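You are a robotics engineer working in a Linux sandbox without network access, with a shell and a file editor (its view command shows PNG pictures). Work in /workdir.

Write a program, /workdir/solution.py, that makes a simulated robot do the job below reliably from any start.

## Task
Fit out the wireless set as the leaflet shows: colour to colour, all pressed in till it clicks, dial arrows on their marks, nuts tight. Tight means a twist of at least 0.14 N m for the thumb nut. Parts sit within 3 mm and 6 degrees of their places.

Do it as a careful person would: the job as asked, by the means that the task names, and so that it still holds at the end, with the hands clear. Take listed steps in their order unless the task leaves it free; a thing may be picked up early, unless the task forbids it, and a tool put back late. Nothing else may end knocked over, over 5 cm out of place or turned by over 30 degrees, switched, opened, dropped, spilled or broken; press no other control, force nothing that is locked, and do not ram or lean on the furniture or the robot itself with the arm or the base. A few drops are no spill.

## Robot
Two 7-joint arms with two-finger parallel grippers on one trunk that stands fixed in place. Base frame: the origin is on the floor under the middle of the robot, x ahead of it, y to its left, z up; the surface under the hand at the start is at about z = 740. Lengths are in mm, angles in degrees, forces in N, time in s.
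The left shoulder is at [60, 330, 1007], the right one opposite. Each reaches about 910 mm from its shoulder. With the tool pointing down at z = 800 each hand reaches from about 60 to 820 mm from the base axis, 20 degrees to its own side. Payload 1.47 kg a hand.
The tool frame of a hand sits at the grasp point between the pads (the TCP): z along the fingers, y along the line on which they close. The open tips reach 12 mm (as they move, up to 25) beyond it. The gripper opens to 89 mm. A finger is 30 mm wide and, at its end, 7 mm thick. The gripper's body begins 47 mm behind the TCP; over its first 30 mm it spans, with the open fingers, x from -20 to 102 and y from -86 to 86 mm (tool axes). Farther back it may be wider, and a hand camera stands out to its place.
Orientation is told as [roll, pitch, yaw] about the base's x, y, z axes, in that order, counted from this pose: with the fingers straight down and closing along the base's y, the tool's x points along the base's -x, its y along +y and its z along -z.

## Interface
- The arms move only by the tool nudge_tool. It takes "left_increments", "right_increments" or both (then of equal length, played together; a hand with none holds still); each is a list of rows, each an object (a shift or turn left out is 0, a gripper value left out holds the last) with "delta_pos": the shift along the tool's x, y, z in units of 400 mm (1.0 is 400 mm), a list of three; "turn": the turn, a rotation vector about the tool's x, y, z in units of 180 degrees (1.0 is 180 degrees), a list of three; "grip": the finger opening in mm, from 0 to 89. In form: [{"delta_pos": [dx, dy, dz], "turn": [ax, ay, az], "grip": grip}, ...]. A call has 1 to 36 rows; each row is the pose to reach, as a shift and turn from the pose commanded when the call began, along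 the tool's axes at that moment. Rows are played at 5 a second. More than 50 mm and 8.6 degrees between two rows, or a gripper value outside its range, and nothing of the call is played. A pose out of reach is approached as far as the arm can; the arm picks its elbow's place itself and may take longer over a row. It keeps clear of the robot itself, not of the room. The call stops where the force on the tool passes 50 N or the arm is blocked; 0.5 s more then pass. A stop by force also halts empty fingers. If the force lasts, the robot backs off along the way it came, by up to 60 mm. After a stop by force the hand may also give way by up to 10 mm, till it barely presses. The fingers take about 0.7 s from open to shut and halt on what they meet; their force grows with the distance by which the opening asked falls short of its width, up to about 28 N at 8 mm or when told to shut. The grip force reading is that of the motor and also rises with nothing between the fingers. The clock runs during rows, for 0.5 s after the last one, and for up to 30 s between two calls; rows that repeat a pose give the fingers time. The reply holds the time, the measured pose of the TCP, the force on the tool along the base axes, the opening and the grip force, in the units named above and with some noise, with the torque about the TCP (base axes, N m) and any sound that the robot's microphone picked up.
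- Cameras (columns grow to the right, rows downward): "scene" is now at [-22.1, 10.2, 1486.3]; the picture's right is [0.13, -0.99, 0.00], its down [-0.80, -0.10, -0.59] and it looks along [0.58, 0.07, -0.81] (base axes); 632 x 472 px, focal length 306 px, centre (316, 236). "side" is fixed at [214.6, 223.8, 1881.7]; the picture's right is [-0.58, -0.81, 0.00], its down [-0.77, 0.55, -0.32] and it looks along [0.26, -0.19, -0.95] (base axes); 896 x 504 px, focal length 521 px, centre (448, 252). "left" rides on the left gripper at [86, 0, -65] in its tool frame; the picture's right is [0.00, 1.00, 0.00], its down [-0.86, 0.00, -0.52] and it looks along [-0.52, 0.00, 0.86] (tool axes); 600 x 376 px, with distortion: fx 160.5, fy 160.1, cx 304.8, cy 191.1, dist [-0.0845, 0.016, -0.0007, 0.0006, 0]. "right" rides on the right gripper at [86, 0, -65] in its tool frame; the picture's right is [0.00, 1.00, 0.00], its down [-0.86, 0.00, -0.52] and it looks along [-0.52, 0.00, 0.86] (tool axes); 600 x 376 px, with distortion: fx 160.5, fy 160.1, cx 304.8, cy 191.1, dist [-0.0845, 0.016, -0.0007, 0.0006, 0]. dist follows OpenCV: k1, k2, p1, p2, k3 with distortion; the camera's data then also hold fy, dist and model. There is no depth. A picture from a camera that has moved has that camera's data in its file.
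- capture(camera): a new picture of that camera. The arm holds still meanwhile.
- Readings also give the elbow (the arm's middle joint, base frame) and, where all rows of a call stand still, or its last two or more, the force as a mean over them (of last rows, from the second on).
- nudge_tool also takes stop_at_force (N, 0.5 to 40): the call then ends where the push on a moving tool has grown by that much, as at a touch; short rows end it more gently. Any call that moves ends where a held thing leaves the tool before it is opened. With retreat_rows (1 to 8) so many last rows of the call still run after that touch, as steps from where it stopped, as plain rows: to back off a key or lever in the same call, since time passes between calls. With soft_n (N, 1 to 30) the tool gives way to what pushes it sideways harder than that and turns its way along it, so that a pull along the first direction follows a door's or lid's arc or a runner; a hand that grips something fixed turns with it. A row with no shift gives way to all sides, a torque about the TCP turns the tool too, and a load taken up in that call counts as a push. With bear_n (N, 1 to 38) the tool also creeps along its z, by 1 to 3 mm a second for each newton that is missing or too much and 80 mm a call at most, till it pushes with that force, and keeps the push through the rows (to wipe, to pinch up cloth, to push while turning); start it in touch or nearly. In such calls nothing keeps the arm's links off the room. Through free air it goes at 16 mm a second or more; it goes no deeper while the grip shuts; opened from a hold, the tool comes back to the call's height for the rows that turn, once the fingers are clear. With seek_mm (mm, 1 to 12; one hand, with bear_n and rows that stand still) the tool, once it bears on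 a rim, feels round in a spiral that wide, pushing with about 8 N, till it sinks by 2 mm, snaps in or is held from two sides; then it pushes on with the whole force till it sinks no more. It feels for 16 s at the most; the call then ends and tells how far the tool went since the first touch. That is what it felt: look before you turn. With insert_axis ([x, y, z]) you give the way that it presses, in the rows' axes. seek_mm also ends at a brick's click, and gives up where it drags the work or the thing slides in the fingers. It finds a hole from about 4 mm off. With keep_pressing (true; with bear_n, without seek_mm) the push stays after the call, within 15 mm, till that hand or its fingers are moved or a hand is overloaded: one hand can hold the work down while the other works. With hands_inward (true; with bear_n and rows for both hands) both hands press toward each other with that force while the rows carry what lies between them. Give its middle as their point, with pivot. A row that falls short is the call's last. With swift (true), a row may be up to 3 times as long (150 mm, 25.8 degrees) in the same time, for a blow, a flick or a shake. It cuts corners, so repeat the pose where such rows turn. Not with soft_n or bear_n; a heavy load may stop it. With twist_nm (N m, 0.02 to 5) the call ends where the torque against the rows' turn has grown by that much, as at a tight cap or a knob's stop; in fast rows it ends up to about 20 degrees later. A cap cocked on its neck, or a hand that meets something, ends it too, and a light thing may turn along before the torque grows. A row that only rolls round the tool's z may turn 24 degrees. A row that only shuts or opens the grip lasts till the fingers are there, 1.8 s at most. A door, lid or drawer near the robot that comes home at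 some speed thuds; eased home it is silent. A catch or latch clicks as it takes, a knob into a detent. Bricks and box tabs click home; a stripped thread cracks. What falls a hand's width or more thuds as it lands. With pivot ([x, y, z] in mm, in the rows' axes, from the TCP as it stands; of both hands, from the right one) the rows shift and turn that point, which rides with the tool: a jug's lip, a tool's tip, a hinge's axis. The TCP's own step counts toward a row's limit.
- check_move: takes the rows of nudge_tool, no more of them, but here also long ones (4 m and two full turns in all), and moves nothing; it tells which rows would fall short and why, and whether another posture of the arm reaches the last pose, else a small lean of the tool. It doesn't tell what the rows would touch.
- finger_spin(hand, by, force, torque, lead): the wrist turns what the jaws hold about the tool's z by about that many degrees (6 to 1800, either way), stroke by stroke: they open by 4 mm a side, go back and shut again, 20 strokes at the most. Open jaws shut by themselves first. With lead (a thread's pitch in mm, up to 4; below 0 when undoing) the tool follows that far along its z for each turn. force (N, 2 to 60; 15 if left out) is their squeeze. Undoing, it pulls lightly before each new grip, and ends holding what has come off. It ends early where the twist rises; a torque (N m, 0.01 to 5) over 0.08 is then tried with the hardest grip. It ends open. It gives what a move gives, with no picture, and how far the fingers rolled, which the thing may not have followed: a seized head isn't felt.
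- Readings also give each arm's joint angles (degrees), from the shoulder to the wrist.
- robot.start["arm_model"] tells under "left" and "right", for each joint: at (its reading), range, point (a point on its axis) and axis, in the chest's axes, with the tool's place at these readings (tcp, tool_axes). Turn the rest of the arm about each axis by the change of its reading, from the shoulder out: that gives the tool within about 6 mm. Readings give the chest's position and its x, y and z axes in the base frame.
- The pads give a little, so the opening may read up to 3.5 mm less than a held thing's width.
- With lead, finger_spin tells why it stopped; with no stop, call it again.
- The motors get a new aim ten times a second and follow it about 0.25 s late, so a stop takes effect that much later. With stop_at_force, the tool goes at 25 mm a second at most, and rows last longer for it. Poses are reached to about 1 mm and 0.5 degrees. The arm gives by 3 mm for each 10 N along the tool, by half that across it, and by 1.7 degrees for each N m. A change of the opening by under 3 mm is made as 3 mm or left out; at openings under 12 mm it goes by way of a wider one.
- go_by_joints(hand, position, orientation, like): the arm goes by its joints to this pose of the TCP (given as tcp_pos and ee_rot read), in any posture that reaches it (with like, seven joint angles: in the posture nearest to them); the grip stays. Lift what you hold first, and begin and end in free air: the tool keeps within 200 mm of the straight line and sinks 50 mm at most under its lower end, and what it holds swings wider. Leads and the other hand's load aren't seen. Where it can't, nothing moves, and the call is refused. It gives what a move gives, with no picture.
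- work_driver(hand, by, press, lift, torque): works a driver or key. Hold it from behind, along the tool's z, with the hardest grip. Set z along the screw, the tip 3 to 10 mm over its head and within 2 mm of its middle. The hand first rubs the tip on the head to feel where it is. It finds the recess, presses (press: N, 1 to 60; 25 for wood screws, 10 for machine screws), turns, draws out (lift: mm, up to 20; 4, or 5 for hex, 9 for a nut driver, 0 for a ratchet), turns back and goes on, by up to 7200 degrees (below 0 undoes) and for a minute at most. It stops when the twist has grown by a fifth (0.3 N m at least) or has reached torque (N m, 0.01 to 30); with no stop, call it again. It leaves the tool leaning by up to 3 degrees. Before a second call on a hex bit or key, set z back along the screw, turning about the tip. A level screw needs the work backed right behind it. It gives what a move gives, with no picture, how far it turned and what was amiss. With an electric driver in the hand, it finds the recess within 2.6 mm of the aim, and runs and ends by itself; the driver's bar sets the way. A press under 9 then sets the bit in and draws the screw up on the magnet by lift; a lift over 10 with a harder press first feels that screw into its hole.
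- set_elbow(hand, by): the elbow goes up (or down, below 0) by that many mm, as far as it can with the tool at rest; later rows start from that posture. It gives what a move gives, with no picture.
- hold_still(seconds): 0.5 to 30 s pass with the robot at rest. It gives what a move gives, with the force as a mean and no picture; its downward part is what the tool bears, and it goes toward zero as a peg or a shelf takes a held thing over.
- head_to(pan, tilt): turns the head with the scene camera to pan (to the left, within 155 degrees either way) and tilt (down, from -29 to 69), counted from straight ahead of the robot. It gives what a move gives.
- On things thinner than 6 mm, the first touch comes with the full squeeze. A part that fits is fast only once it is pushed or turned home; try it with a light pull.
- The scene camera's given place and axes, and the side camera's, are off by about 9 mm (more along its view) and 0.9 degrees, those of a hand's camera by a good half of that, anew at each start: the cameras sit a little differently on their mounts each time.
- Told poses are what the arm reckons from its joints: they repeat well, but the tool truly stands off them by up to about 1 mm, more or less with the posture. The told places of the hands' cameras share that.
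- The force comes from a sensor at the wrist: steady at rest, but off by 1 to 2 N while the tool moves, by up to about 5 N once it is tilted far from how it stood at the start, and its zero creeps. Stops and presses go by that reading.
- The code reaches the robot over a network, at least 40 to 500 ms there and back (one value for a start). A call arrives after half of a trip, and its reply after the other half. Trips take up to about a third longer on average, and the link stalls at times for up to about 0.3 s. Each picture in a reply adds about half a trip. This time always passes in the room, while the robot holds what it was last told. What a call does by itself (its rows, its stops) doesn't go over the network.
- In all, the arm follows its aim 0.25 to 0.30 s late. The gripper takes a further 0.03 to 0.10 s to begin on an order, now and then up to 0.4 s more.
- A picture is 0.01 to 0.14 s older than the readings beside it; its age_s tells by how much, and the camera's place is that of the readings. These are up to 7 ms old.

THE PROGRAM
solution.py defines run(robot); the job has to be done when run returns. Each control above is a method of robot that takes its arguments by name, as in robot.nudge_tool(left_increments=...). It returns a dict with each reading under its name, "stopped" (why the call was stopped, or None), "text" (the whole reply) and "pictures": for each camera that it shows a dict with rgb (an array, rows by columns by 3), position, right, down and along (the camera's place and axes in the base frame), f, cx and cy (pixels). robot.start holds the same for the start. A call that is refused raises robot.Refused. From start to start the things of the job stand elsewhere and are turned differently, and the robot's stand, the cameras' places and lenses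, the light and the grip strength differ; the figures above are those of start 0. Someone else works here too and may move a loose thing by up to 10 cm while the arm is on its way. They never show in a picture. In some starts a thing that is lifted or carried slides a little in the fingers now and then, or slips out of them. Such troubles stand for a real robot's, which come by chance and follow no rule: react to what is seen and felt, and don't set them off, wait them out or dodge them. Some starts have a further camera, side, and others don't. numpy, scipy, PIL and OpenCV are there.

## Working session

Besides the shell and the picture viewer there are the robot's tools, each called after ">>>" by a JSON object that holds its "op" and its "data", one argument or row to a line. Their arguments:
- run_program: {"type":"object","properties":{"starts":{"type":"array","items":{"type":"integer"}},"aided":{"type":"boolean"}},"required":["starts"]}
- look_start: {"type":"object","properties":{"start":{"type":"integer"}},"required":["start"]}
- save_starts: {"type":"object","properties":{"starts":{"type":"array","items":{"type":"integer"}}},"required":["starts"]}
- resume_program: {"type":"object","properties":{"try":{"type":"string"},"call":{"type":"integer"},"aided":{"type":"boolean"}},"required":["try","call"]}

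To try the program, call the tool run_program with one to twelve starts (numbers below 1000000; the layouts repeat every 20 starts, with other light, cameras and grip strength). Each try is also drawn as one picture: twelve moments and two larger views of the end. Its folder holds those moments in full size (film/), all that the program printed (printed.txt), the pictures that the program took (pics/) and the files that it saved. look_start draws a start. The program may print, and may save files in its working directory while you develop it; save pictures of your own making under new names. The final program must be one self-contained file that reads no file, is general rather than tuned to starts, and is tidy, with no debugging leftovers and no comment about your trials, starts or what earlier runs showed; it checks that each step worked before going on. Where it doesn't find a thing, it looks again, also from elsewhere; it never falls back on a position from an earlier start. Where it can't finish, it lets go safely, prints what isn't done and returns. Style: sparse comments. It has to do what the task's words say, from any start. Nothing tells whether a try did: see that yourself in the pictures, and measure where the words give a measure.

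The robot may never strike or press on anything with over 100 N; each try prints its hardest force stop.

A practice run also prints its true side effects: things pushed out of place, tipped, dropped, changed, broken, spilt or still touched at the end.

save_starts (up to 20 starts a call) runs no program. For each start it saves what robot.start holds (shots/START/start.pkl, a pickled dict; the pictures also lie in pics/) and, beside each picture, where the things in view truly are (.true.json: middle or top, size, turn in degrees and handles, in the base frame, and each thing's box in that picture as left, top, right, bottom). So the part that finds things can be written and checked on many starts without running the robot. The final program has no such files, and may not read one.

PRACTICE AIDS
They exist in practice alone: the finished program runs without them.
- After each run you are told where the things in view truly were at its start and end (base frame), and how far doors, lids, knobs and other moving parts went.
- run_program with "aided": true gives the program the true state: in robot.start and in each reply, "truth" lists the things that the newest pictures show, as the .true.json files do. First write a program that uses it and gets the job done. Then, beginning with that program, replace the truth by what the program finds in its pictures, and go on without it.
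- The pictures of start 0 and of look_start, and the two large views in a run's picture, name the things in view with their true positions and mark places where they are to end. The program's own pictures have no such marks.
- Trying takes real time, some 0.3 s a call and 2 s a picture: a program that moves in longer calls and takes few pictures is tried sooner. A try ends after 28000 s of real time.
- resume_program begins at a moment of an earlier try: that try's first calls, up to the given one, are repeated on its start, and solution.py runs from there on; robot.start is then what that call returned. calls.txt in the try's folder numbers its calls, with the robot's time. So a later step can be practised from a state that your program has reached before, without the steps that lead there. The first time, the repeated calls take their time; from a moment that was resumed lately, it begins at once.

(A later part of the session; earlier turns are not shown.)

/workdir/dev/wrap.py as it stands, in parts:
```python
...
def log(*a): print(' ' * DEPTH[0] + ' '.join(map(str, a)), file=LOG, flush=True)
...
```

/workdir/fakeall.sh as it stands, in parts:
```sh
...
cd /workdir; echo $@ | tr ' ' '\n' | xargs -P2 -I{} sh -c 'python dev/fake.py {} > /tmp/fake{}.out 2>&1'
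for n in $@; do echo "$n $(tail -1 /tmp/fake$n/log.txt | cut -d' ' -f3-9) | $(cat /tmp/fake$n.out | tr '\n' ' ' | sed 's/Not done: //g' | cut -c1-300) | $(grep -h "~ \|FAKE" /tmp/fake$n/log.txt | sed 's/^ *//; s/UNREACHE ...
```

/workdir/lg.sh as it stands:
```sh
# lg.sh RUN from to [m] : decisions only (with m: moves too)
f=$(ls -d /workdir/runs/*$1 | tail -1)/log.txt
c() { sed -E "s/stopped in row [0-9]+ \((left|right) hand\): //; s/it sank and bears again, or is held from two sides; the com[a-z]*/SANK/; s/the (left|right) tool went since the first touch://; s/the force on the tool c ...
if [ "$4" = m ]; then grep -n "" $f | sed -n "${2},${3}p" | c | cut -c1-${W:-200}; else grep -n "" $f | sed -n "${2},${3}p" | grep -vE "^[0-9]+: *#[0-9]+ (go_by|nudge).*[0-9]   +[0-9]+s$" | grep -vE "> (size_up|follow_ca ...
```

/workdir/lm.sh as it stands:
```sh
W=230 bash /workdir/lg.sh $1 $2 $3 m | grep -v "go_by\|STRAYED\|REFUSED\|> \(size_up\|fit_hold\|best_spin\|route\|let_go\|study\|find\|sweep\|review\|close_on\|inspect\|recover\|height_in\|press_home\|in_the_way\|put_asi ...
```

```bash
cd /workdir && grep -n "crash\|thud\|crack" runs/012*/log.txt | sed -E 's/runs.012_start//; s/\/log.txt//; s/ +/ /g' | cut -c1-220; grep -n "over the limit\|force on the tool passed\|blocked\|50 N" runs/012*/log.txt | grep "#" | sed -E 's/runs.012_start//; s/\/log.txt//; s/ +/ /g' | cut -c1-200 | head -20
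```

```text
400:1218: #935 go_by r t=1919 [479.1 53.9 989.7] [ 5. 2. -77.] F [0.5 0.7 1.4] g 0.0 stopped (right): the held thing left the tool ['heard: thud', 'stops so far: 1, the hardest at 50 N'] 3s
400:2783: #2183 go_by r t=3919 [ 433.6 -282. 876.1] [ 0. -4. -30.] F [-0.5 1.2 1.5] g 88.7 ['heard: thud, thud', 'stops so far: 2, the hardest at 51 N'] 10s
402:1351: #995 nudge l t=2054 [ 439.4 -175.6 845.7] [ 0. 12. 141.] F [-0.7 0.5 -0.2] g 57.6 ['heard: crash'] 2s
402:2250: #1847 nudge l t=3374 [486.8 526.5 889.1] [ 0. 0. 172.] F [-0.5 0. -0.4] g 57.6 ['heard: crash'] 5s
414:2065: #1570 nudge l t=3429 [554. 523.9 833.5] [ 0. 13. -56.] F [-0.2 -0.9 0.4] g 56.8 ['heard: crash'] 4s
415:1982: #1436 go_by l t=3305 [571.5 568.8 835.6] [ 0. -7. 0.] F [0.8 1.1 0.3] g 88.8 ['heard: crash', 'stops so far: 1, the hardest at 52 N'] 7s
419:681: #537 nudge r t=1286 [554. 298. 843.1] [ -0. 62. -134.] F [-1.1 1.2 0. ] g 20.8 ['heard: thud', 'stops so far: 1, the hardest at 53 N'] 3s
400:1175: #900 nudge l t=1844 [ 520. 59.5 1009.7] [ -0. -30. -158.] F [ 1. 1.4 -0.4] g 88.7 row 3 (left): the force on the tool passed its limit at 50 N (the read ['left hand out of reach, approached 
400:1179: #902 go_by l t=1847 [493.5 -67.3 883.6] [ -13. -33. -138.] F [0.2 0.1 0.2] g 88.7 ['stops so far: 1, the hardest at 50 N'] 2s
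400:1182: #905 nudge l t=1851 [ 523.3 -101. 860.6] [ -10. -28. -128.] F [0.2 0. 0.1] g 88.7 ['stops so far: 1, the hardest at 50 N'] 4s
400:1183: #906 go_by l t=1853 [ 475.4 164.7 1016.7] [ -0. -54. -155.] F [ 0.6 -0.1 0.4] g 88.7 ['stops so far: 1, the hardest at 50 N'] 2s
400:1184: #908 go_by l t=1856 [ 329.5 440.7 1129.4] [ 0. -0. -90.] F [0.1 0.3 0.2] g 88.7 ['stops so far: 1, the hardest at 50 N'] 3s
400:1188: #909 go_by r t=1858 [ 570.1 -114.6 906.9] [ 5. 2. -106.] F [0.9 1.2 1.6] g 13.7 ['stops so far: 1, the hardest at 50 N'] 2s
400:1189: #910 nudge r t=1860 [ 571.7 -117.5 891.5] [ 5. 2. -106.] F [0.6 1.2 1.8] g 13.7 ['stops so far: 1, the hardest at 50 N'] 3s
400:1190: #911 nudge r t=1861 [ 570.1 -116.4 891.6] [ 5. 2. -106.] F [0.4 1. 1.6] g 13.7 ['stops so far: 1, the hardest at 50 N'] 2s
400:1191: #912 nudge r t=1862 [ 570.7 -116.3 882.2] [ 5. 2. -106.] F [0.5 1. 1.9] g 13.7 ['stops so far: 1, the hardest at 50 N'] 3s
400:1192: #913 nudge r t=1875 [ 563.5 -123.4 856.4] [ 6. 3. -108.] F [ 5.3 -0.3 8.9] g 13.7 {'bear_n': 12, 'seek_mm': 3} ['the right tool went since the first touch: [-7.4, -7.1, -1.4]', 'stops so far
400:1193: #914 nudge r t=1877 [ 559.8 -122.7 885.5] [ 5. 2. -108.] F [0.5 1.2 1.8] g 13.7 ['stops so far: 1, the hardest at 50 N'] 4s
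400:1194: #915 nudge r t=1878 [ 562.7 -123.9 891.5] [ 6. 3. -107.] F [0.4 1. 1.6] g 13.7 ['stops so far: 1, the hardest at 50 N'] 3s
400:1195: #916 go_by r t=1879 [ 571.3 -116.8 906.2] [ 5. 2. -106.] F [0.6 1. 1.9] g 13.7 ['stops so far: 1, the hardest at 50 N'] 2s
400:1196: #917 nudge r t=1880 [ 570.5 -116.2 891.8] [ 5. 2. -106.] F [0.7 1.3 1.9] g 13.7 ['stops so far: 1, the hardest at 50 N'] 2s
400:1200: #919 go_by r t=1883 [479.9 52.6 989.3] [ 5. 2. -76.] F [0.6 1.1 1.7] g 13.7 ['stops so far: 1, the hardest at 50 N'] 3s
400:1201: #921 go_by l t=1887 [549.2 97.5 978.5] [ -0. -39. -150.] F [0.4 0.1 0.1] g 88.7 ['stops so far: 1, the hardest at 50 N'] 4s
400:1202: #923 go_by l t=1890 [523.3 122.1 978.9] [ 0. -39. -120.] F [ 0.1 0.2 -0.4] g 88.7 ['stops so far: 1, the hardest at 50 N'] 3s
400:1203: #925 go_by l t=1892 [ 329.7 439.8 1130.4] [ 0. -0. -60.] F [-0.1 0.6 -0.3] g 88.7 ['stops so far: 1, the hardest at 50 N'] 2s
400:1207: #926 go_by r t=1894 [ 571. -115.3 906.6] [ 5. 2. -107.] F [0.5 1. 1.6] g 13.7 ['stops so far: 1, the hardest at 50 N'] 3s
400:1208: #927 nudge r t=1896 [ 570.5 -115.3 891.6] [ 5. 2. -107.] F [0.3 0.9 2. ] g 13.7 ['stops so far: 1, the hardest at 50 N'] 2s
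```

```bash
cd /workdir && sed -i 's/s\/ \[0-9\]+s\$\/\/;/s\/ [0-9]+s$\/\/; s\/,? ?stops so far: [0-9]+, the hardest at [0-9]+ N\/\/; s\/ \\[\\] ?$\/\/;/' lg.sh; C=190 bash lm.sh 402 1326 1353 "s/xx//"; echo; C=190 bash lm.sh 402 2222 2251 "s/xx//"; echo; C=190 bash lm.sh 414 2040 2066 "s/xx//"; echo;  W=190 bash lg.sh 415 1962 1983 m
```

```text
1327: > lay_down left <silver valve [400.5 51.9 895.9] z[0 -1 100] x-16 s=0.36 | T-off [-1.5 1.1 -2.9] yaw=74.0 tilt=3> arr(240, 4, 4)
1330:  #981 l t=2034 [441.6 -176 851.7] [0 0 123] g 42.8
1333:   < fit_hold [[443.1 -178.2 822.1] z[0 0 100] x-45 0.23 0.22]
1336:   ~ no clear way
1340:   < fit_hold [[440 -173.4 821.9] z[11 -17 98] x-45 0.31 0.29]
1342:   < best_spin [[440 -173.4 821.9] z[11 -17 98] x-48 0.39]
1345:  #990 l t=2046 [441 -177.4 851.8] [-0 12 141] g 42.8
1346:  #991 l t=2047 [440.9 -177.4 852 ] [-0 12 141] g 42.8
1347:  #992 l t=2049 [440.7 -176.7 839.4] [-0 12 141] g 42.8 {saf: 4}  
1348:  #993 l t=2051 [440.9 -177.3 835.7] [0 12 141] g 42.8 {saf: 3}  FORCE asked; t 
1350:   #994 l t=2052 [440.9 -177.2 835.7] [-0 12 141] g 57.6
1351:   #995 l t=2054 [439.4 -175.6 845.7] [0 12 141] g 57.6 [heard: crash]
1352:   #996 l t=2055 [432.8 -170.3 884.7] [0 12 141] F [0 0.3 0 ] g 57.6

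2222: > lay_down left <orange valve [430.7 322.4 896.5] z[2 -1 100] x-16 s=0.28 > arr(240, 4, 4)
2225:  #1827 l t=3341 [486.6 527.7 864.2] [0 0 -143] F [-0.5 0.1 -1 ] g 42.8
2226:  #1828 l t=3342 [487.1 525.5 864.1] [0 0 -143] g 42.8
2229:   < fit_hold [[481.2 520.6 822.8] z[16 12 98] x15 0.31 0.20]
2237:   < fit_hold [[468.1 67.2 951.4] z[2 -23 97] x-105 0.24 0.17]
2239:   < best_spin [[469.1 59.2 950.2] z[0 0 100] x-94 0.15]
2243:  #1841 l t=3365 [486.7 526.7 863.7] [0 0 172] F [-1 0 -0.9] g 42.8
2244:  #1842 l t=3366 [486.9 526.8 864.1] [0 0 172] F [-0.9 0 -1 ] g 42.8
2245:  #1843 l t=3367 [487.3 527 851.6] [0 0 172] g 42.8 {saf: 4}  
2246:  #1844 l t=3370 [486.9 526.7 840.6] [0 0 172] F [-1 -0.3 -0.3] g 42.8 {saf: 3}  
2248:   #1845 l t=3371 [486.9 526.7 839.5] [0 0 172] g 57.6
2249:   #1846 l t=3372 [486.7 526.7 850 ] [0 0 172] g 57.6
2250:   #1847 l t=3374 [486.8 526.5 889.1] [0 0 172] g 57.6 [heard: crash]

2042:  #1552 l t=3398 [552.3 526.5 847.5] [0 13 -57] F [-0.3 -0.7 0 ] g 43.2
2045:   < fit_hold [[555.7 521.5 823.3] z[-11 16 98] x-121 0.42 0.27]
2053:   < fit_hold [[532.1 60 965 ] z[0 0 100] x-150 0.26 0.26]
2055:   < best_spin [[532.1 60 965 ] z[0 0 100] x-153 0.13]
2059:  #1565 l t=3420 [552 525.4 847 ] [0 13 -56] F [0 -1 0] g 43.2
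2060:  #1566 l t=3421 [552.1 525.4 847 ] [0 13 -56] F [0 -0.9 0 ] g 43.2
2061:  #1567 l t=3423 [551.9 525.6 835.1] [0 13 -56] F [-0.1 -0.8 0 ] g 43.2 {saf: 4}  
2062:  #1568 l t=3426 [552.2 525.8 823.3] [0 13 -56] g 43.2 {saf: 3}  
2064:   #1569 l t=3427 [552.3 525.8 823.5] [0 13 -56] F [0 -1 0.4] g 56.8
2065:   #1570 l t=3429 [554 523.9 833.5] [0 13 -56] g 56.8 [heard: crash]
2066:   #1571 l t=3431 [558.6 516.2 872.9] [0 13 -56] g 56.8

1962:  #1423 go_by l t=3276 [464.1 510.6 832.3] [0 -9 120] F [1.2 1.4 0.3] g 88.8
1963:  #1425 go_by l t=3280 [429.7 360.6 1079.8] [-0 0 180] F [1 1.2 0.3] g 88.8
1964:  #1426 go_by l t=3282 [454.6 547.5 832.5] [0 -9 -90] F [1.1 0.8 0.2] g 88.8
1965:  > size_up <silver valve [454.7 527.8 804 ] z[0 0 100] x105 s=0.32 | T-off [3.3 -0.8 -2 ] yaw=41.0 tilt=0> [v1415 v1418 v1421 v1424 v1427]
1966:  < size_up False <silver valve [454.7 527.8 804 ] z[0 0 100] x105 s=0.33 | T-off [3.3 -0.8 -2 ] yaw=41.0 tilt=0>
1967:  > seek_near <silver valve None s=0.33 > [454.7 527.8 804 ]
1968:   #1428 go_by l t=3285 [467.5 549.1 875.9] [0 -4 -120] F [0.7 1 0.3] g 88.8
1969:   #1430 go_by l t=3290 [433.1 490.3 854 ] [-0 11 60] F [1.2 1.1 0.2] g 88.8
1970:   #1432 go_by l t=3294 [475.5 515.6 875 ] [-0 -4 150] F [0.9 1.2 0.2] g 88.8
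1971:   #1434 go_by l t=3299 [417.2 549.6 854.1] [0 11 -30] F [1.1 1.4 -0.1] g 88.8
1972:   > find [<silver valve None s=0.33 >] [v1429 v1431 v1433 v1435] [454.7 527.8 771 ]
1973:   < find 
1974:  < seek_near 
1975:  ~ the silver valve was not where it had been seen
1976: ! inspect TROUBLE the silver valve was not where it had been seen
1977:! advance TROUBLE the silver valve was not where it had been seen
1978:> recover
1979:< recover 
1980:> advance <silver valve [564.2 568.8 780 ] z[-99 -7 13] x-166 s=0.44 | T-off [-106.2 -41.8 22 ] yaw=41.0 tilt=0> seat silver valve
1981: > inspect <silver valve [564.2 568.8 780 ] z[-99 -7 13] x-166 s=0.44 | T-off [-106.2 -41.8 22 ] yaw=41.0 tilt=0>
1982:  #1436 go_by l t=3305 [571.5 568.8 835.6] [0 -7 0] F [0.8 1.1 0.3] g 88.8 [heard: crash]
1983:  #1438 go_by l t=3308 [429 360 1080.3] [0 -0 -90] F [1 1.1 0.3] g 88.8
```

```bash
cd /workdir && cat dev/t59.py; grep -n "class Run" -A42 dev/base.py; cat src/g_fit.py
```

```text
# crops of a part at events: python dev/t59.py RUN name:n0 ...
exec(open('/workdir/dev/base.py').read())
ims=[]
for spec in sys.argv[1:]:
    run,name,n=spec.split(':'); r=Run(run); e=[e for e in r.named(name) if e['n1']>=int(n)][0]
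    a=e.get('after',e['args'])[0]; a=a[5] if a[0]=='arm' else a
    f=e['result'][0] if name=='fit_hold' else a[2]
    ns=[v[1] for v in e['args'][1] if v[0]=='view']
    row=[draw(r.view(k),SHAPES[a[1]],f,size=200,label=f'{run} v{k} {a[1]}') for k in ns[:5]]
    ims+=row+[row[0]*0]*(5-len(row))
save('/tmp/a.png',tile(ims,5))
45:class Run:
46-    def __init__(s,name):
47-        s.dir=sorted(glob.glob(f'/workdir/runs/*{name}'))[-1]; d=s.d=pickle.load(open(s.dir+'/events.pkl','rb')); s.events=d['events']
48-        s.cams={h:Camera(*d['cams'][h]) for h in HANDS}; r=d['room']; s.room=Room(r['case'],r['trays']); s.start=d['start']
49-        s.room.__dict__.update({k:(Solids(*v) if k in('extras','back','holders') else v) for k,v in r.items()})
50-        s.ids=sorted(d['views']); s.files=sorted((f[:-4] for f in glob.glob(s.dir+'/pics/*.png') if '/000_' not in f),key=lambda f:int(f.split('/')[-1].split('_')[0]))
51-    def view(s,n):
52-        h,tool,w=s.d['views'][n]; f=s.files[s.ids.index(n)]; assert f.endswith(h); p=json.load(open(f+'.json')); p['rgb']=cv2.imread(f+'.png')[...,::-1].copy()
53-        v=View(s.cams[h],p,tool,w); v.n=n; v.rgb=v.image; v.hand=h; v.width=w; return v
54-    def views(s,a,b): return [s.view(n) for n in s.ids if a<n<=b]
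55-    def named(s,name): return [e for e in s.events if e['name']==name]
56-    def parts(s,e): return [Part(KINDS[k],f,sc,True if st else None) for _,k,f,sc,st in e['parts']]
57-def zoom(v,c,R,size=330,g=.7,label=''):
58-    s=size/2/R; d=unit(c-v.eye); r=unit(np.cross(d,Z)); u=np.cross(r,d)
59-    xs,ys=np.meshgrid((np.arange(size)-size/2)/s,(size/2-np.arange(size))/s)
60-    im=cv2.remap(v.rgb,v.project(c+xs[...,None]*r+ys[...,None]*u).astype(np.float32),None,cv2.INTER_CUBIC); im=(255*(im/255.)**g).astype(np.uint8)
61-    if label: cv2.putText(im,label,(2,11),0,.38,(255,0,255),1)
62-    return im
63-def arms_of(r):
64-    class R: start=r.start
65-    st=dict(r.start,clicks=0); return [Arm(R,h,st) for h in HANDS]
66-def put(arm,q,w):
67-    st=arm.state; t=arm.kin.forward(np.array(q,float))[0]; st[arm.hand+'_joint angles']=q; st[arm.hand+'_ee_rot']=to_angles(t[:3,:3]); st[arm.hand+'_tcp_pos']=t[:3,3]; st[arm.hand+'_grip_width']=w
68-def wire(v,solids,im=None,col=(0,255,0)):
69-    im=v.image.copy() if im is None else im
70-    for f,h,rd in zip(solids.frames,solids.halves,solids.rounded):
71-        if rd: L=[np.c_[circle(40)[:,:2]*h[0],np.full(40,s*h[2])] for s in (-1,1)]
72-        else:
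73-            c=np.array(list(itertools.product((-1,1),repeat=3)))*h; L=[np.linspace(c[i],c[j],150) for i in range(8) for j in range(i) if bin(i^j).count('1')==1]
74-        P=carry(f,np.concatenate(L)); P=P[unit(P-v.eye)@v.frame[:3,2]>.3]
75-        for x,y in v.project(P):
76-            if 0<=x<600 and 0<=y<376: im[int(y),int(x)]=col
77-    return im
# ---------------------------------------------------------------- fitting shapes to pictures

def sightlines(shape, frames, view, cover):
    """The outline points of the shape at frames[n] that the view shows, with the way across each edge."""
    points, tangents, outward, inside, outside, seen = shape.outline(carry(inverse(frames), [view.eye])[:, 0])
    which, rot = np.nonzero(seen)[0], frames[np.nonzero(seen)[0], :3, :3]
    points = turned(rot, points[seen]) + frames[which, :3, 3]
    across = unit(np.cross(points - view.eye, turned(rot, tangents[seen])))
    across *= np.sign(dot(across, turned(rot, outward[seen])))[:, None]
    good = view.shows(points, cover)
    pixels = view.project(points[good])
    stride = (view.project((points + 0.1 * across)[good]) - pixels) * 10
    return which[good], points[good], across[good], pixels, stride, inside[seen][good], outside[seen][good]


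def edge_strength(view, pixels, gap, inside, outside):
    """How well the picture shows an edge from one paint to the other at pixels[n, k], looking a gap to both sides."""
    inner, outer = view.sample(pixels - gap), view.sample(pixels + gap)
    contrast = np.linalg.norm(inner - outer, axis=-1) / (np.mean(inner + outer, axis=-1) / 2 + 60)
    inside, outside = inside[:, None], outside[:, None]
    own, past = view.paint(pixels - 1.5 * gap, inside), view.paint(pixels + 1.5 * gap, np.where(outside > 0, outside, inside))
    return contrast, (0.15 + 0.85 * own) * np.where(outside > 0, 0.15 + 0.85 * past, 1 - 0.7 * past)


def refine(shape, frames, views, reaches, cover=Solids(), stiffness=None):
    """Pull poses frames[n] onto the edges in the views, searching ever less far (mm)."""
    start = frames
    stiffness = np.diag([0.01] * 3 + [0.002] * 3) if stiffness is None else stiffness
    for reach in reaches:
        rows = []
        for view in views:
            which, points, across, pixels, stride, inside, outside = sightlines(shape, frames, view, cover)
            scale, offsets = np.linalg.norm(stride, axis=1), np.linspace(-reach, reach, 17)
            gap = unit(stride) * np.maximum(1, scale * reach / 8)[:, None]
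            contrast, match = edge_strength(view, pixels[:, None] + stride[:, None] * offsets[:, None], gap[:, None], inside, outside)
            match = ndimage.maximum_filter1d(match, 3, axis=1)
            shift, height = strongest(contrast ** 0.5 * match * (1 - 0.4 * (offsets / reach) ** 2), offsets)
            lever = np.radians(np.cross(points - frames[which, :3, 3], across))
            rows.append(np.c_[which, across, lever, shift, np.minimum(height / 0.4, 1) ** 3 * scale ** 2])
        rows = np.concatenate(rows)
        which, slope, shift, trust = rows[:, 0].astype(int), rows[:, 1:7], rows[:, 7], rows[:, 8]
        member = (which == np.arange(len(frames))[:, None]).astype(float)
        drift = np.c_[frames[:, :3, 3] - start[:, :3, 3], Rotation.from_matrix(frames[:, :3, :3] @ start[:, :3, :3].swapaxes(1, 2)).as_rotvec(degrees=True)]
        step = np.zeros((len(frames), 6))
        for tolerance in (0.8, 0.4, 0.3):
            weights = member * trust / (1 + ((dot(slope, step[which]) - shift) / (tolerance * reach)) ** 2)
            normal = (weights @ (slope[:, :, None] * slope[:, None]).reshape(-1, 36)).reshape(-1, 6, 6)
            step = np.linalg.solve(normal + stiffness + 0.01 * np.eye(6), (weights @ (slope * shift[:, None]) - drift @ stiffness)[..., None])[..., 0]
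        frames = pose(Rotation.from_rotvec(step[:, 3:], degrees=True).as_matrix() @ frames[:, :3, :3], frames[:, :3, 3] + step[:, :3])
    return frames


def edge_score(shape, frames, views, cover=Solids(), slack=0.0):
    """The share of each pose's outline that the views bear out."""
    total, count = np.zeros((2, len(frames)))
    for view in views:
        which, _, _, pixels, stride, inside, outside = sightlines(shape, frames, view, cover)
        gap = unit(stride) * (1 + slack * np.linalg.norm(stride, axis=1, keepdims=True))
        contrast, match = edge_strength(view, pixels[:, None], gap[:, None], inside, outside)
        weight = np.where(inside == outside, 0.08, 1) * np.linalg.norm(stride, axis=1)
        total += np.bincount(which, weight * (match * contrast / (contrast + 0.15))[:, 0], len(frames))
        count += np.bincount(which, weight, len(frames))
    return total / (count + 5)


def skin_points(shape, frames, view, cover):
    points, normals, paints, areas = shape.skin[:, :3], shape.skin[:, 3:6], shape.skin[:, 6].astype(int), shape.skin[:, 7]
    eyes = carry(inverse(frames), [view.eye])
    facing = dot(unit(eyes - points), normals)
    mirrors_table = (paints == PAINTS.index("mirror")) & (dot(2 * facing[..., None] * normals - unit(eyes - points), frames[:, None, 2, :3]) < 0)
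    which, k = np.nonzero((facing > 0.3) & (paints > 0) & ~mirrors_table & ~shape.covered(points + normals + 0 * eyes, eyes))
    world = turned(frames[which, :3, :3], points[k]) + frames[which, :3, 3]
    good = view.shows(world, cover)
    weight = areas[k] * facing[which, k] / np.sum((world - view.eye) ** 2, axis=1) * view.focus[0] ** 2
    return which[good], view.project(world[good]), paints[k][good], weight[good]


def skin_score(shape, frames, views, cover=Solids()):
    """How well each pose's skin has its paints in the views; small patches count for more than their area."""
    total, seen = np.zeros((2, len(frames) * len(PAINTS)))
    for view in views:
        which, pixels, paints, weight = skin_points(shape, frames, view, cover)
        total += np.bincount(which * len(PAINTS) + paints, weight * view.paint(pixels, paints), len(total))
        seen += np.bincount(which * len(PAINTS) + paints, weight, len(total))
    total, seen = total.reshape(len(frames), -1), seen.reshape(len(frames), -1)
    return np.sum(total / np.sqrt(seen + 1e-6), axis=1) / (np.sum(np.sqrt(seen), axis=1) + 1)


def resting_turns(tilts, step):
    """Rotations that lean a part's axis by each of these tilts toward all sides."""
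    return np.array([spin(Z, yaw) @ spin(Y, tilt) for tilt in tilts
                     for yaw in np.linspace(0, 360, max(1, round(360 * np.sin(np.radians(tilt)) / step)), endpoint=False)])
```

```bash
cd /workdir && python dev/t59.py 402:fit_hold:953 402:fit_hold:987 402:fit_hold:1838 414:fit_hold:1562 415:size_up:1427; grep -n -i "valve" src/f_shape.py src/i_find.py src/d_view.py | cut -c1-220; grep -n "def valve" -A14 src/f_shape.py
```

```text
src/f_shape.py:112:def valve_shape(paint, extra):
src/f_shape.py:133:    "silver valve": valve_shape("mirror", 0), "blue valve": valve_shape("blue", 0), "orange valve": valve_shape("orange", 12),
src/i_find.py:34:        return self.sort in ("dial", "valve")
src/i_find.py:59:    *[Kind(f"{name} valve", [Patch(paint, 19, (32, 56), np.outer((4, 18), Z), ANY_TURN)], (0, 82.5), 0.42)
112:def valve_shape(paint, extra):
113-    neck = [(12.2, -20.5), (13.1, -12), (17.2, 0), (20.7, 12)]
114-    dome = [(21.9, 20), (20.6, 28), (18.9, 32), (16.6, 36), (12.7, 40), (7, 43.3), (1.8, 45)]
115-    bulb = [(r, z + extra * (z + 20.5) / 40.5) for r, z in neck] + [(r, z + extra) for r, z in dome]
116-    shape = Shape(5).lathe([(0, -48, "brown"), (12.9, -48, "brown"), (12.9, -20.6, "brown")] + [(r, z, paint) for r, z in bulb])
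117-    return shape.lathe([(1.7, 45 + extra, paint), (1.1, 52 + extra, paint)], solid=False)
118-
119-
120-ARROW = [(0, 14), (-5.6, 3), (-2.3, 3), (-2.3, -12), (2.3, -12), (2.3, 3), (5.6, 3)]
121-COIL_RADII = {"green": 36, "red": 32, "cream": 28}
122-SHAPES = {
123-    "link": Shape(6).block((-45, 45), (-7.9, 7.9), (-2.4, 2.4), "copper"),
124-    "nut": Shape(3.5).lathe([(0, -7.5, "hole"), (2.2, -7.5, "brass"), (7, -7.5, "brass"), (7, -3.3, "brass"), (10.8, -3.3, "brass"),
125-                             (11, 7.5, "brass"), (2.2, 7.5, "hole"), (0, 7.5, "hole")]),
126-    "cartridge": Shape(4).lathe([(0, -28.3, "silver"), (5.6, -28.3, "silver"), (5.7, -18.4, "cream"), (6.1, -17, "cream"), (6.1, 17, "cream"),
```

View /tmp/a.png

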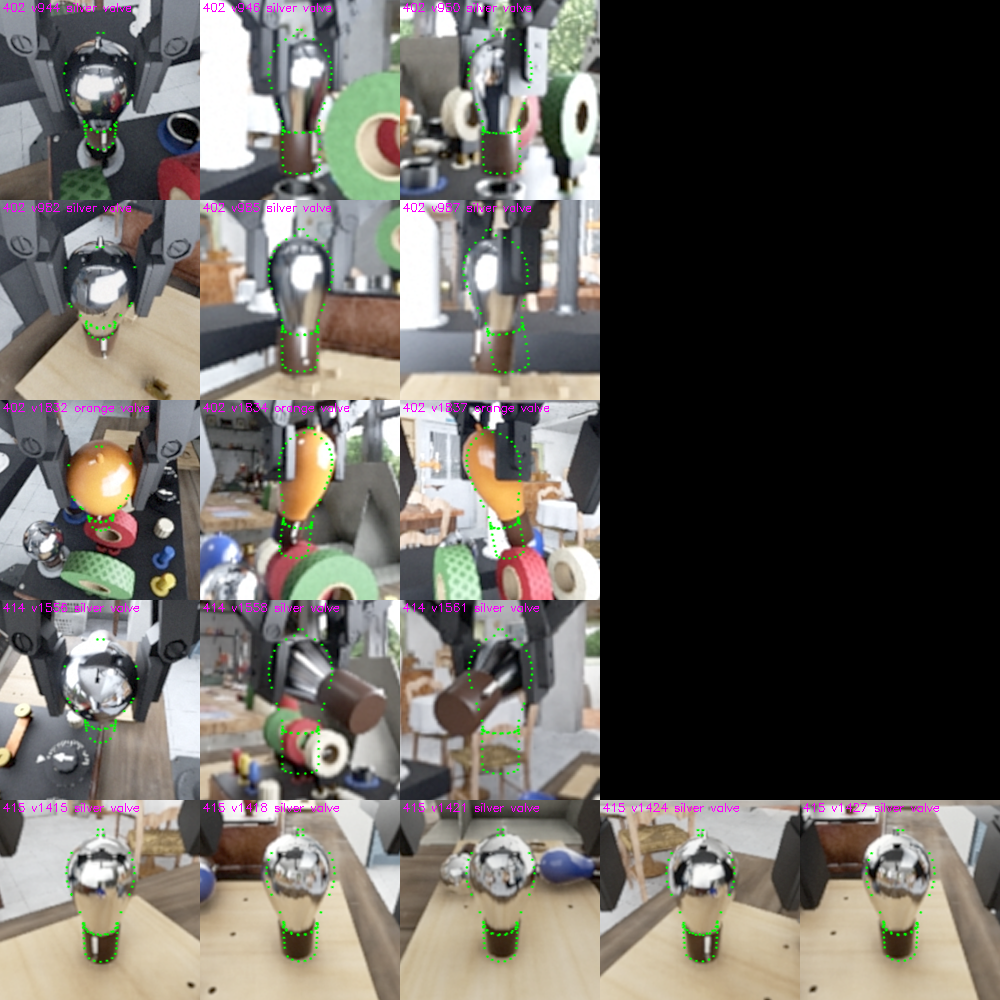

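```bash
cd /workdir
cat > dev/vins.py <<'E'
# valve insertions: python dev/vins.py 012
import sys,glob,re
num=r'[-\d.]+'
def vec(s): return [float(x) for x in re.findall(r'-?\d+\.?\d*',s)]
for d in sorted(glob.glob(f'/workdir/runs/{sys.argv[1]}_*')):
    L=open(d+'/log.txt').read().split('\n'); out=None; offs=None
    for i,l in enumerate(L):
        s=l.strip()
        if s.startswith('> close_on') and 'valve' in s: pz=vec(s.split('[')[1])[2]; up=vec(s.split('z[')[1].split(']')[0])[2]
        if s.startswith('< close_on'):
            try: t=L[i-1].split('['); offs=vec(t[1])[2]-pz; tilt=vec(t[2])[:2]
            except Exception: pass
        if s.startswith('> insert') and 'valve' in s: out=f"{d[-3:]}@{i+1} {s.split('<')[1][:3]} t{max(map(abs,tilt)):.0f}:"
        if out and s.startswith('#') and ('bear_n' in s or "force': 35" in s):
            z=vec(s.split('[')[1])[2]-offs-867; c='*' if 'snap' in s else ''
            if 'bear_n' in s:
                m=re.search(r'touch: \[([^\]]*)\]',s); v=vec(m.group(1)) if m else [0,0,0]
                out+=f" {z:.1f}{'S' if 'sank' in s else 'n'}{-v[2]:.0f}/{(v[0]**2+v[1]**2)**.5:.0f}{c}"
            else: out+=f" P{z:.0f}{c}"
        if out and s.startswith(('< insert','! insert')): print(out, s.split()[2] if s[0]=='<' else 'X'); out=None
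E
python dev/vins.py 012
```

```text
400@2591 sil t0: 4.1S6/1 3.7S6/1 4.7n5/5 13.1n0/6 X
402@1272 sil t0: 3.3S7/0 3.2S6/1 2.5n8/2 5.6S8/1 X
402@1446 sil t0: 4.1S6/0 P-8* True
402@1569 blu t15: 4.2S6/0 P-1* True
402@1841 ora t1: X
402@2163 ora t0: 8.8S8/1 6.8n2/3 6.1n1/6 4.2S8/1 X
405@1861 sil t0: 3.3S7/1 P-2* True
405@2204 blu t15: 3.5S7/1 P-2* True
405@2330 sil t15: 3.5S6/1 P-1* True
405@2443 ora t15: 2.9S14/6 3.5S13/5 7.3S9/5 6.8S9/5 X
406@991 sil t0: 3.4S7/1 P-1* True
406@1192 blu t15: 3.2S6/1 P-7* True
406@1521 sil t15: 3.4S7/1 3.3S7/1 3.3S7/3 2.9S7/1 X
406@1787 sil t0: 3.3S7/0 4.0S5/1 2.8S7/2 P-3* True
406@1982 ora t0: 16.2n0/3 15.4n1/1 15.1n0/6 14.2n1/6 X
406@2246 ora t0: 16.6n0/3 15.6n1/0 15.1n0/7 14.4n1/6 X
406@2367 ora t0: 16.3n1/3 -1.7S18/7 -2.7S18/6 -3.5S18/9 X
406@2660 ora t0: -2.3S6/1 P-9* True
407@1983 sil t0: 3.5S8/1 3.8S7/1 3.0S7/3 P-2* True
407@2247 blu t0: 9.4S7/8 13.7n2/6 15.3n-0/6 13.6n1/6 X
407@2368 blu t0: 6.3n4/1 6.1n3/1 5.1n3/2 5.5S7/10 X
407@2554 blu t0: 3.4S6/0 P-2* True
407@2674 sil t15: 3.7S7/0 6.6S9/1 6.0n4/3 2.8S6/0 X
409@1338 sil t15: 3.3S7/1 3.1S7/1 3.9S6/0 6.0n4/2 X
409@1455 sil t0: 3.7S7/1 P-3* True
409@1570 blu t15: 6.7n3/2 5.7n4/3 2.6n6/6 13.1n0/9 X
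409@1762 blu t15: 3.7S6/1 P1 False
409@1875 sil t15: 0.6S7/1 P-2 False
409@1983 sil t15: -1.5S6/1 P-4 False
409@2125 sil t15: -1.7S7/1 P-3 False
409@2220 sil t15: -3.0S6/1 P-8 False
409@2314 sil t15: -1.7S6/1 -2.5n7/7 10.0n1/6 9.8n0/6 X
410@1274 sil t0: 2.7S7/2 P-2* True
410@1457 blu t15: 3.7S6/2 P-1* True
410@1524 sil t15: 3.6S7/1 P1 False
410@1620 sil t15: -1.6S13/4 P-2 False
410@1897 sil t15: 11.5n0/1 9.2n3/6 8.5n3/5 9.6n0/5 X
410@2142 sil t15: -1.4S7/1 -1.3S7/0 -0.1n5/7 -2.4S13/4 P-4 False
410@2266 sil t15: -1.7S6/1 P-5 False
410@2358 sil t15: 0.5S4/5 0.5S9/2 -1.0S11/6 8.7n1/10 X
411@1861 sil t15: -0.7S7/1 P-5 False
411@2059 sil t15: 13.5n0/4 11.6n1/1 8.9n3/11 9.7n0/8 X
411@2198 sil t0: 3.8S10/1 3.6S6/1 4.2S6/2 3.6n6/6 X
411@2542 sil t15: 7.1n3/1 3.1S7/1 6.3n4/1 3.1S12/1 X
412@1633 sil t15: 7.1n3/1 3.2S6/1 -0.2n7/2 P-15* True
412@1785 blu t15: 3.4S7/1 3.4S7/1 P-1* True
412@2104 ora t0: 3.3S7/1 P-3* True
414@1846 sil t15: 3.8S7/1 4.7S6/2 5.0n6/5 4.1S12/4 P1 False
414@1981 sil t15: 0.7S10/6 8.0n3/5 6.8n3/14 -36.2S45/7 X
414@2176 sil t15: 5.1S9/5 5.2S8/6 1.0S11/6 4.3S8/6 X
414@2412 blu t15: 3.3S7/1 P-2* True
415@2204 sil t0: 7.2n3/0 4.3n6/3 5.6S9/8 7.9S6/9 X
419@1298 sil t15: 3.7S6/1 P-2* True
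419@1429 blu t15: 3.7S7/1 P-2* True
419@1560 sil t15: 3.6S6/1 3.9S7/1 4.4S6/0 5.3n5/6 X
419@1759 sil t30: 14.9n1/2 15.4n-0/6 15.0n-0/6 13.1n1/3 X
419@2084 sil t30: 3.6S7/1 P2 False
419@2181 sil t15: 0.6S11/2 -1.2S12/2 1.0S9/6 0.4S10/6 X
419@2475 ora t15: 4.0S7/1 P-1* True
419@2540 sil t30: 6.3S10/2 P5 False
419@2654 sil t15: -2.9S6/1 P-4 False
```

```bash
cd /workdir && C=200 bash lm.sh 409 1780 1830 "s/xx//" | grep -v "fit_hold\|best_spin\|size_up" | head -24; echo; C=200 bash lm.sh 409 1893 1951 "s/xx//" | grep -v "fit_hold\|best_spin\|size_up" | grep "saf\|bear\|height\|press"; echo; C=200 bash lm.sh 410 1540 1586 "s/xx//" | grep "saf\|bear\|height\|press"; grep -h "force': 35\|force': 40" runs/012*/log.txt | sed -E 's/.*F \[ *([-0-9.]+) +([-0-9.]+) +([-0-9.]+) *\].*force.: ([0-9]+)\}(.*)/\4 \3 \5/' | awk '{k=$1" "($0~/snap/?"click":"none")" "($0~/changed by/?"stopped":"ran"); n[k]++} END{for(k in n) print k,n[k]}'
```

```text
1786:  #1295 r t=2788 [655.2 79.5 927.3] [0 -14 10] g 42.8
1787:  #1296 r t=2790 [655.6 77.4 917.8] [0 -14 10] g 42.8
1788:  #1297 r t=2793 [657.2 78.1 902.1] [-0 -13 10] F [1 -1.1 1 ] g 42.8 {bear_n: 12, seek_mm: 3}  SANK [ [0.7, 0.3, -6.5]]
1789:  #1298 r t=2799 [659.8 78.3 899.6] [0 -15 10] F [-9.4 -10 29.7] g 42.8 {saf: 35}  
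1790:  #1299 r t=2801 [659.6 78.4 899.5] [0 -15 10] F [-0.3 -1.5 0 ] g 42.8
1791: < insert False right <blue valve [661.7 79 868.7] z[-2 -1 100] x179 s=0.45 >
1793:  #1300 r t=2802 [659.7 78.4 899.5] [0 -15 10] g 57.7
1794:  #1301 r t=2804 [656.7 77.9 908.6] [0 -15 10] g 57.7
1795:  #1302 r t=2805 [646.8 76.2 947.7] [0 -15 10] F [0.8 -1.1 -0.8] g 57.7
1798:  #1303 r t=2807 [647 76.2 947.5] [0 -15 10] g 88.8
1804: < height_in 2.87 <blue valve [657.1 79.7 869.9] z[0 1 100] x179 s=0.45 >
1807:  #1312 l t=2821 [657.2 79.5 968.4] [0 -0 -165] g 0.0
1808:  #1313 l t=2823 [656.9 79.9 946.7] [0 -0 -165] g 0.0
1809:  #1314 l t=2830 [657.7 78.7 938.9] [1 1 -165] F [0.4 -0.9 3.5] g 0.0 {saf: 40}  FORCE asked;  
1810:  #1315 l t=2831 [657.6 80.6 977.4] [-0 -1 -165] g 0.0
1811: < press_home False
1813:  #1316 l t=2833 [657.5 80.5 977.2] [-0 -1 -165] g 88.8
1817: < height_in -0.02 <blue valve [657.2 79.6 867 ] z[0 1 100] x179 s=0.37 >
1820:  #1323 l t=2844 [657.4 79.3 965.7] [0 0 -60] g 0.0
1821:  #1324 l t=2846 [656.7 79.8 943.5] [0 0 -60] g 0.0
1822:  #1325 l t=2852 [657.4 79.1 939.2] [0 -0 -60] F [-0.4 0 3.4] g 0.0 {saf: 40}  FORCE asked;  
1823:  #1326 l t=2854 [657.2 80.5 974.4] [0 0 -60] g 0.0
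1824: < press_home False
1826:  #1327 l t=2856 [657.1 80.3 974.1] [-0 0 -60] g 88.8

1907:  #1389 l t=2966 [654.5 -10.4 898.3] [-1 12 95] F [1.7 0 1.2] g 42.8 {bear_n: 12, seek_mm: 3}  SANK [ [-0.7, -0.9, -6.9]]
1908:  #1390 l t=2972 [657.4 -11.9 896 ] [-2 13 94] F [-2.8 1.9 3.8] g 42.8 {saf: 35}  FORCE asked;  
1920: < height_in 5.83 <silver valve [655.2 -10.3 872.8] z[0 0 100] x179 s=0.43 | T-off [1.8 -3.7 -4.8] yaw=-98.0 tilt=4>
1926:  #1404 r t=3006 [659.1 -6.1 937.7] [-1 2 -180] F [-0.5 -1 2 ] g 0.0 {saf: 40}  FORCE asked; 
1928: < press_home False <silver valve [655.2 -10.3 872.8] z[0 0 100] x179 s=0.43 | T-off [2.8 -2.7 -4.8] yaw=-98.0 tilt=5>
1934: < height_in 6.29 <silver valve [655.2 -10.5 873.3] z[0 1 100] x179 s=0.50 | T-off [2.8 -2.5 -5.3] yaw=-98.0 tilt=5>
1939:  #1415 r t=3031 [656.6 -9.8 939.2] [-1 0 120] F [0.8 -1.1 2.6] g 0.0 {saf: 40}  FORCE asked; 
1942: < press_home False <silver valve [655.2 -10.5 873.3] z[0 1 100] x179 s=0.50 | T-off [1.8 -2.5 -4.3] yaw=-97.0 tilt=5>
1949: < height_in 6.54 <silver valve [655.1 -10.3 873.5] z[0 0 100] x179 s=0.43 | T-off [1.9 -2.7 -4.5] yaw=-97.0 tilt=5>

1541:  #1120 l t=2427 [674.1 -15.7 901.8] [0 -14 8] F [0.3 0.1 1.4] g 43.1 {bear_n: 12, seek_mm: 3}  SANK [ [0.5, -0.7, -6.6]]
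1542:  #1121 l t=2433 [677.2 -15 899.6] [-0 -16 9] F [-2.4 0.9 2.7] g 43.1 {saf: 35}  FORCE asked;  
1554: < height_in 6.44 <silver valve [672.9 -13.9 873.4] z[0 -1 100] x-179 s=0.47 | T-off [3.1 177.9 -8.4] yaw=-96.0 tilt=4>
1560:  #1134 l t=2460 [668.8 -11.7 937.5] [-0 14 150] F [-2.5 1.2 3.2] g 0.0 {saf: 40}  FORCE asked;  
1563: < press_home False
1569: < height_in 6.20 <silver valve [673 -13.7 873.2] z[0 -1 100] x-179 s=0.43 | T-off [3 177.7 -8.2] yaw=-96.0 tilt=4>
1575:  #1146 l t=2488 [668.9 -3.5 936.1] [0 -24 -60] F [-0.9 1.2 2.4] g 0.0 {saf: 40}  FORCE asked;  
1578: < press_home False
1584: < height_in 6.54 <silver valve [672.9 -13.8 873.5] z[0 0 100] x-179 s=0.45 | T-off [3.1 177.8 -8.5] yaw=-96.0 tilt=4>
35 click stopped 67
35 none stopped 50
40 none ran 3
40 click stopped 11
35 click ran 47
35 none ran 19
40 none stopped 51
```

```bash
cd /workdir && f() { C=190 bash lm.sh $1 $2 $3 "s/xx//" | grep "saf\|bear\|height\|press\|insert\|heard" ; echo; }; f 409 635 690; f 412 875 925; f 407 1470 1518; f 409 1826 1836
```

```text
643:  #493 r t=1199 [512.2 202.7 877.3] [-0 16 -166] g 13.7 {bear_n: 12, seek_mm: 3}  SANK [ [-1.5, -1.5, -6.5]]
644:  #494 r t=1204 [515.9 205 872.9] [-1 17 -166] F [-3.4 -7 27.4] g 13.7 {saf: 35}  
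646: < insert False right <red plug [511.4 204 836.8] z[-1 -1 100] x106 s=0.73 | T-off [-1.4 -1 6.2] yaw=-64.0 tilt=8>
657: < height_in 4.15 <red plug [507.5 203.1 843.4] z[2 0 100] x106 s=0.72 | T-off [0.5 -0.1 -0.4] yaw=-64.0 tilt=4>
665:  #510 l t=1236 [512 202.3 886.5] [-1 0 75] F [0.5 0 1.2] g 0.0 {saf: 40}  FORCE asked;  
667: < press_home False <red plug [507.5 203.1 843.4] z[2 0 100] x106 s=0.72 | T-off [0.5 -0.1 -0.4] yaw=-64.0 tilt=3>
673: < height_in 3.61 <red plug [507.5 202.8 842.8] z[1 -1 100] x106 s=0.70 | T-off [0.5 0.2 0.2] yaw=-64.0 tilt=3>
678:  #521 l t=1258 [512 202.7 886.6] [0 1 -165] F [-0.8 0.9 3.8] g 0.0 {saf: 40}  FORCE asked;  
680: < press_home False <red plug [507.5 202.8 842.8] z[1 -1 100] x106 s=0.70 | T-off [1.5 0.2 0.2] yaw=-65.0 tilt=4>
685: < height_in 4.19 <red plug [507.4 202.9 843.4] z[2 0 100] x106 s=0.71 | T-off [1.6 0.1 -0.4] yaw=-65.0 tilt=4>

881:  #657 r t=1349 [372.3 269.2 871.7] [0 -16 105] F [1.2 0.2 0.6] g 13.5 {bear_n: 12, seek_mm: 3}  SANK [ [0.4, -0.1, -6.6]]
882:  #658 r t=1354 [371.4 272.5 866.9] [0 -17 105] F [-7 -12.2 30.3] g 13.5 {saf: 35}  
884: < insert False right <blue plug [369.1 280.1 836.5] z[1 -4 100] x-80 s=0.78 | T-off [0.9 -3.1 6.5] yaw=115.0 tilt=8>
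895: < height_in 4.29 <blue plug [370.9 275.4 843.5] z[0 0 100] x-80 s=0.72 | T-off [-0.9 0.6 -0.5] yaw=114.0 tilt=1>
902:  #674 l t=1380 [376.3 275.4 885.6] [-0 0 105] F [-0.2 0.7 1.3] g 0.0 {saf: 40}  FORCE asked;  
904: < press_home False <blue plug [370.9 275.4 843.5] z[0 0 100] x-80 s=0.72 | T-off [0.1 -0.4 -1.5] yaw=114.0 tilt=2>
910: < height_in 3.52 <blue plug [371.8 275.4 842.7] z[1 0 100] x-80 s=0.75 | T-off [-0.8 -0.4 -0.7] yaw=114.0 tilt=2>
915:  #685 l t=1398 [375.5 274.8 885.5] [0 0 -135] F [-0.9 0.3 1.3] g 0.0 {saf: 40}  FORCE asked;  
917: < press_home False <blue plug [371.8 275.4 842.7] z[1 0 100] x-80 s=0.75 | T-off [-0.8 -0.4 -0.7] yaw=114.0 tilt=3>
923: < height_in 3.21 <blue plug [371.8 275.5 842.4] z[2 0 100] x-80 s=0.77 | T-off [-0.8 -0.5 -0.4] yaw=114.0 tilt=3>

1475:  #1120 r t=2164 [421.5 326.7 872.3] [1 30 -149] F [-1.1 -1.7 0.4] g 13.6 {bear_n: 12, seek_mm: 3}  SANK [ [1.8, 2.3, -4.7]]
1476:  #1121 r t=2170 [422.9 327.3 870.8] [1 31 -150] F [-3.6 -4.5 2.1] g 13.1 {saf: 35}  FORCE asked; 
1477: < insert False right <blue plug [424.1 327.7 840.3] z[-1 0 100] x120 s=0.63 | T-off [-2.1 -1.7 1.7] yaw=-76.0 tilt=8>
1490: < height_in 4.10 <blue plug [421 325.1 843.3] z[1 0 100] x120 s=0.72 | T-off [0 0.9 -0.3] yaw=-76.0 tilt=3>
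1495:  #1136 l t=2198 [425.6 324.3 885.8] [0 0 -120] F [1 -0.9 1.3] g 0.0 {saf: 40}  FORCE asked;  
1497: < press_home False <blue plug [421 325.1 843.3] z[1 0 100] x120 s=0.72 | T-off [0 -0.1 -1.3] yaw=-76.0 tilt=3>
1503: < height_in 3.72 <blue plug [421.3 325 842.9] z[1 0 100] x120 s=0.72 | T-off [-0.3 -0 -0.9] yaw=-76.0 tilt=3>
1508:  #1147 l t=2218 [424.9 325.1 885.4] [-0 0 135] F [-0.1 -0.4 3.5] g 0.0 {saf: 40}  FORCE asked;  
1510: < press_home False <blue plug [421.3 325 842.9] z[1 0 100] x120 s=0.72 | T-off [-0.3 -0 -0.9] yaw=-77.0 tilt=3>
1516: < height_in 3.70 <blue plug [421.2 325 842.9] z[1 0 100] x120 s=0.68 | T-off [-0.2 0 -0.9] yaw=-77.0 tilt=3>

1830: < height_in -0.83 <blue valve [657.2 79.8 866.2] z[0 1 100] x179 s=0.36 >
```

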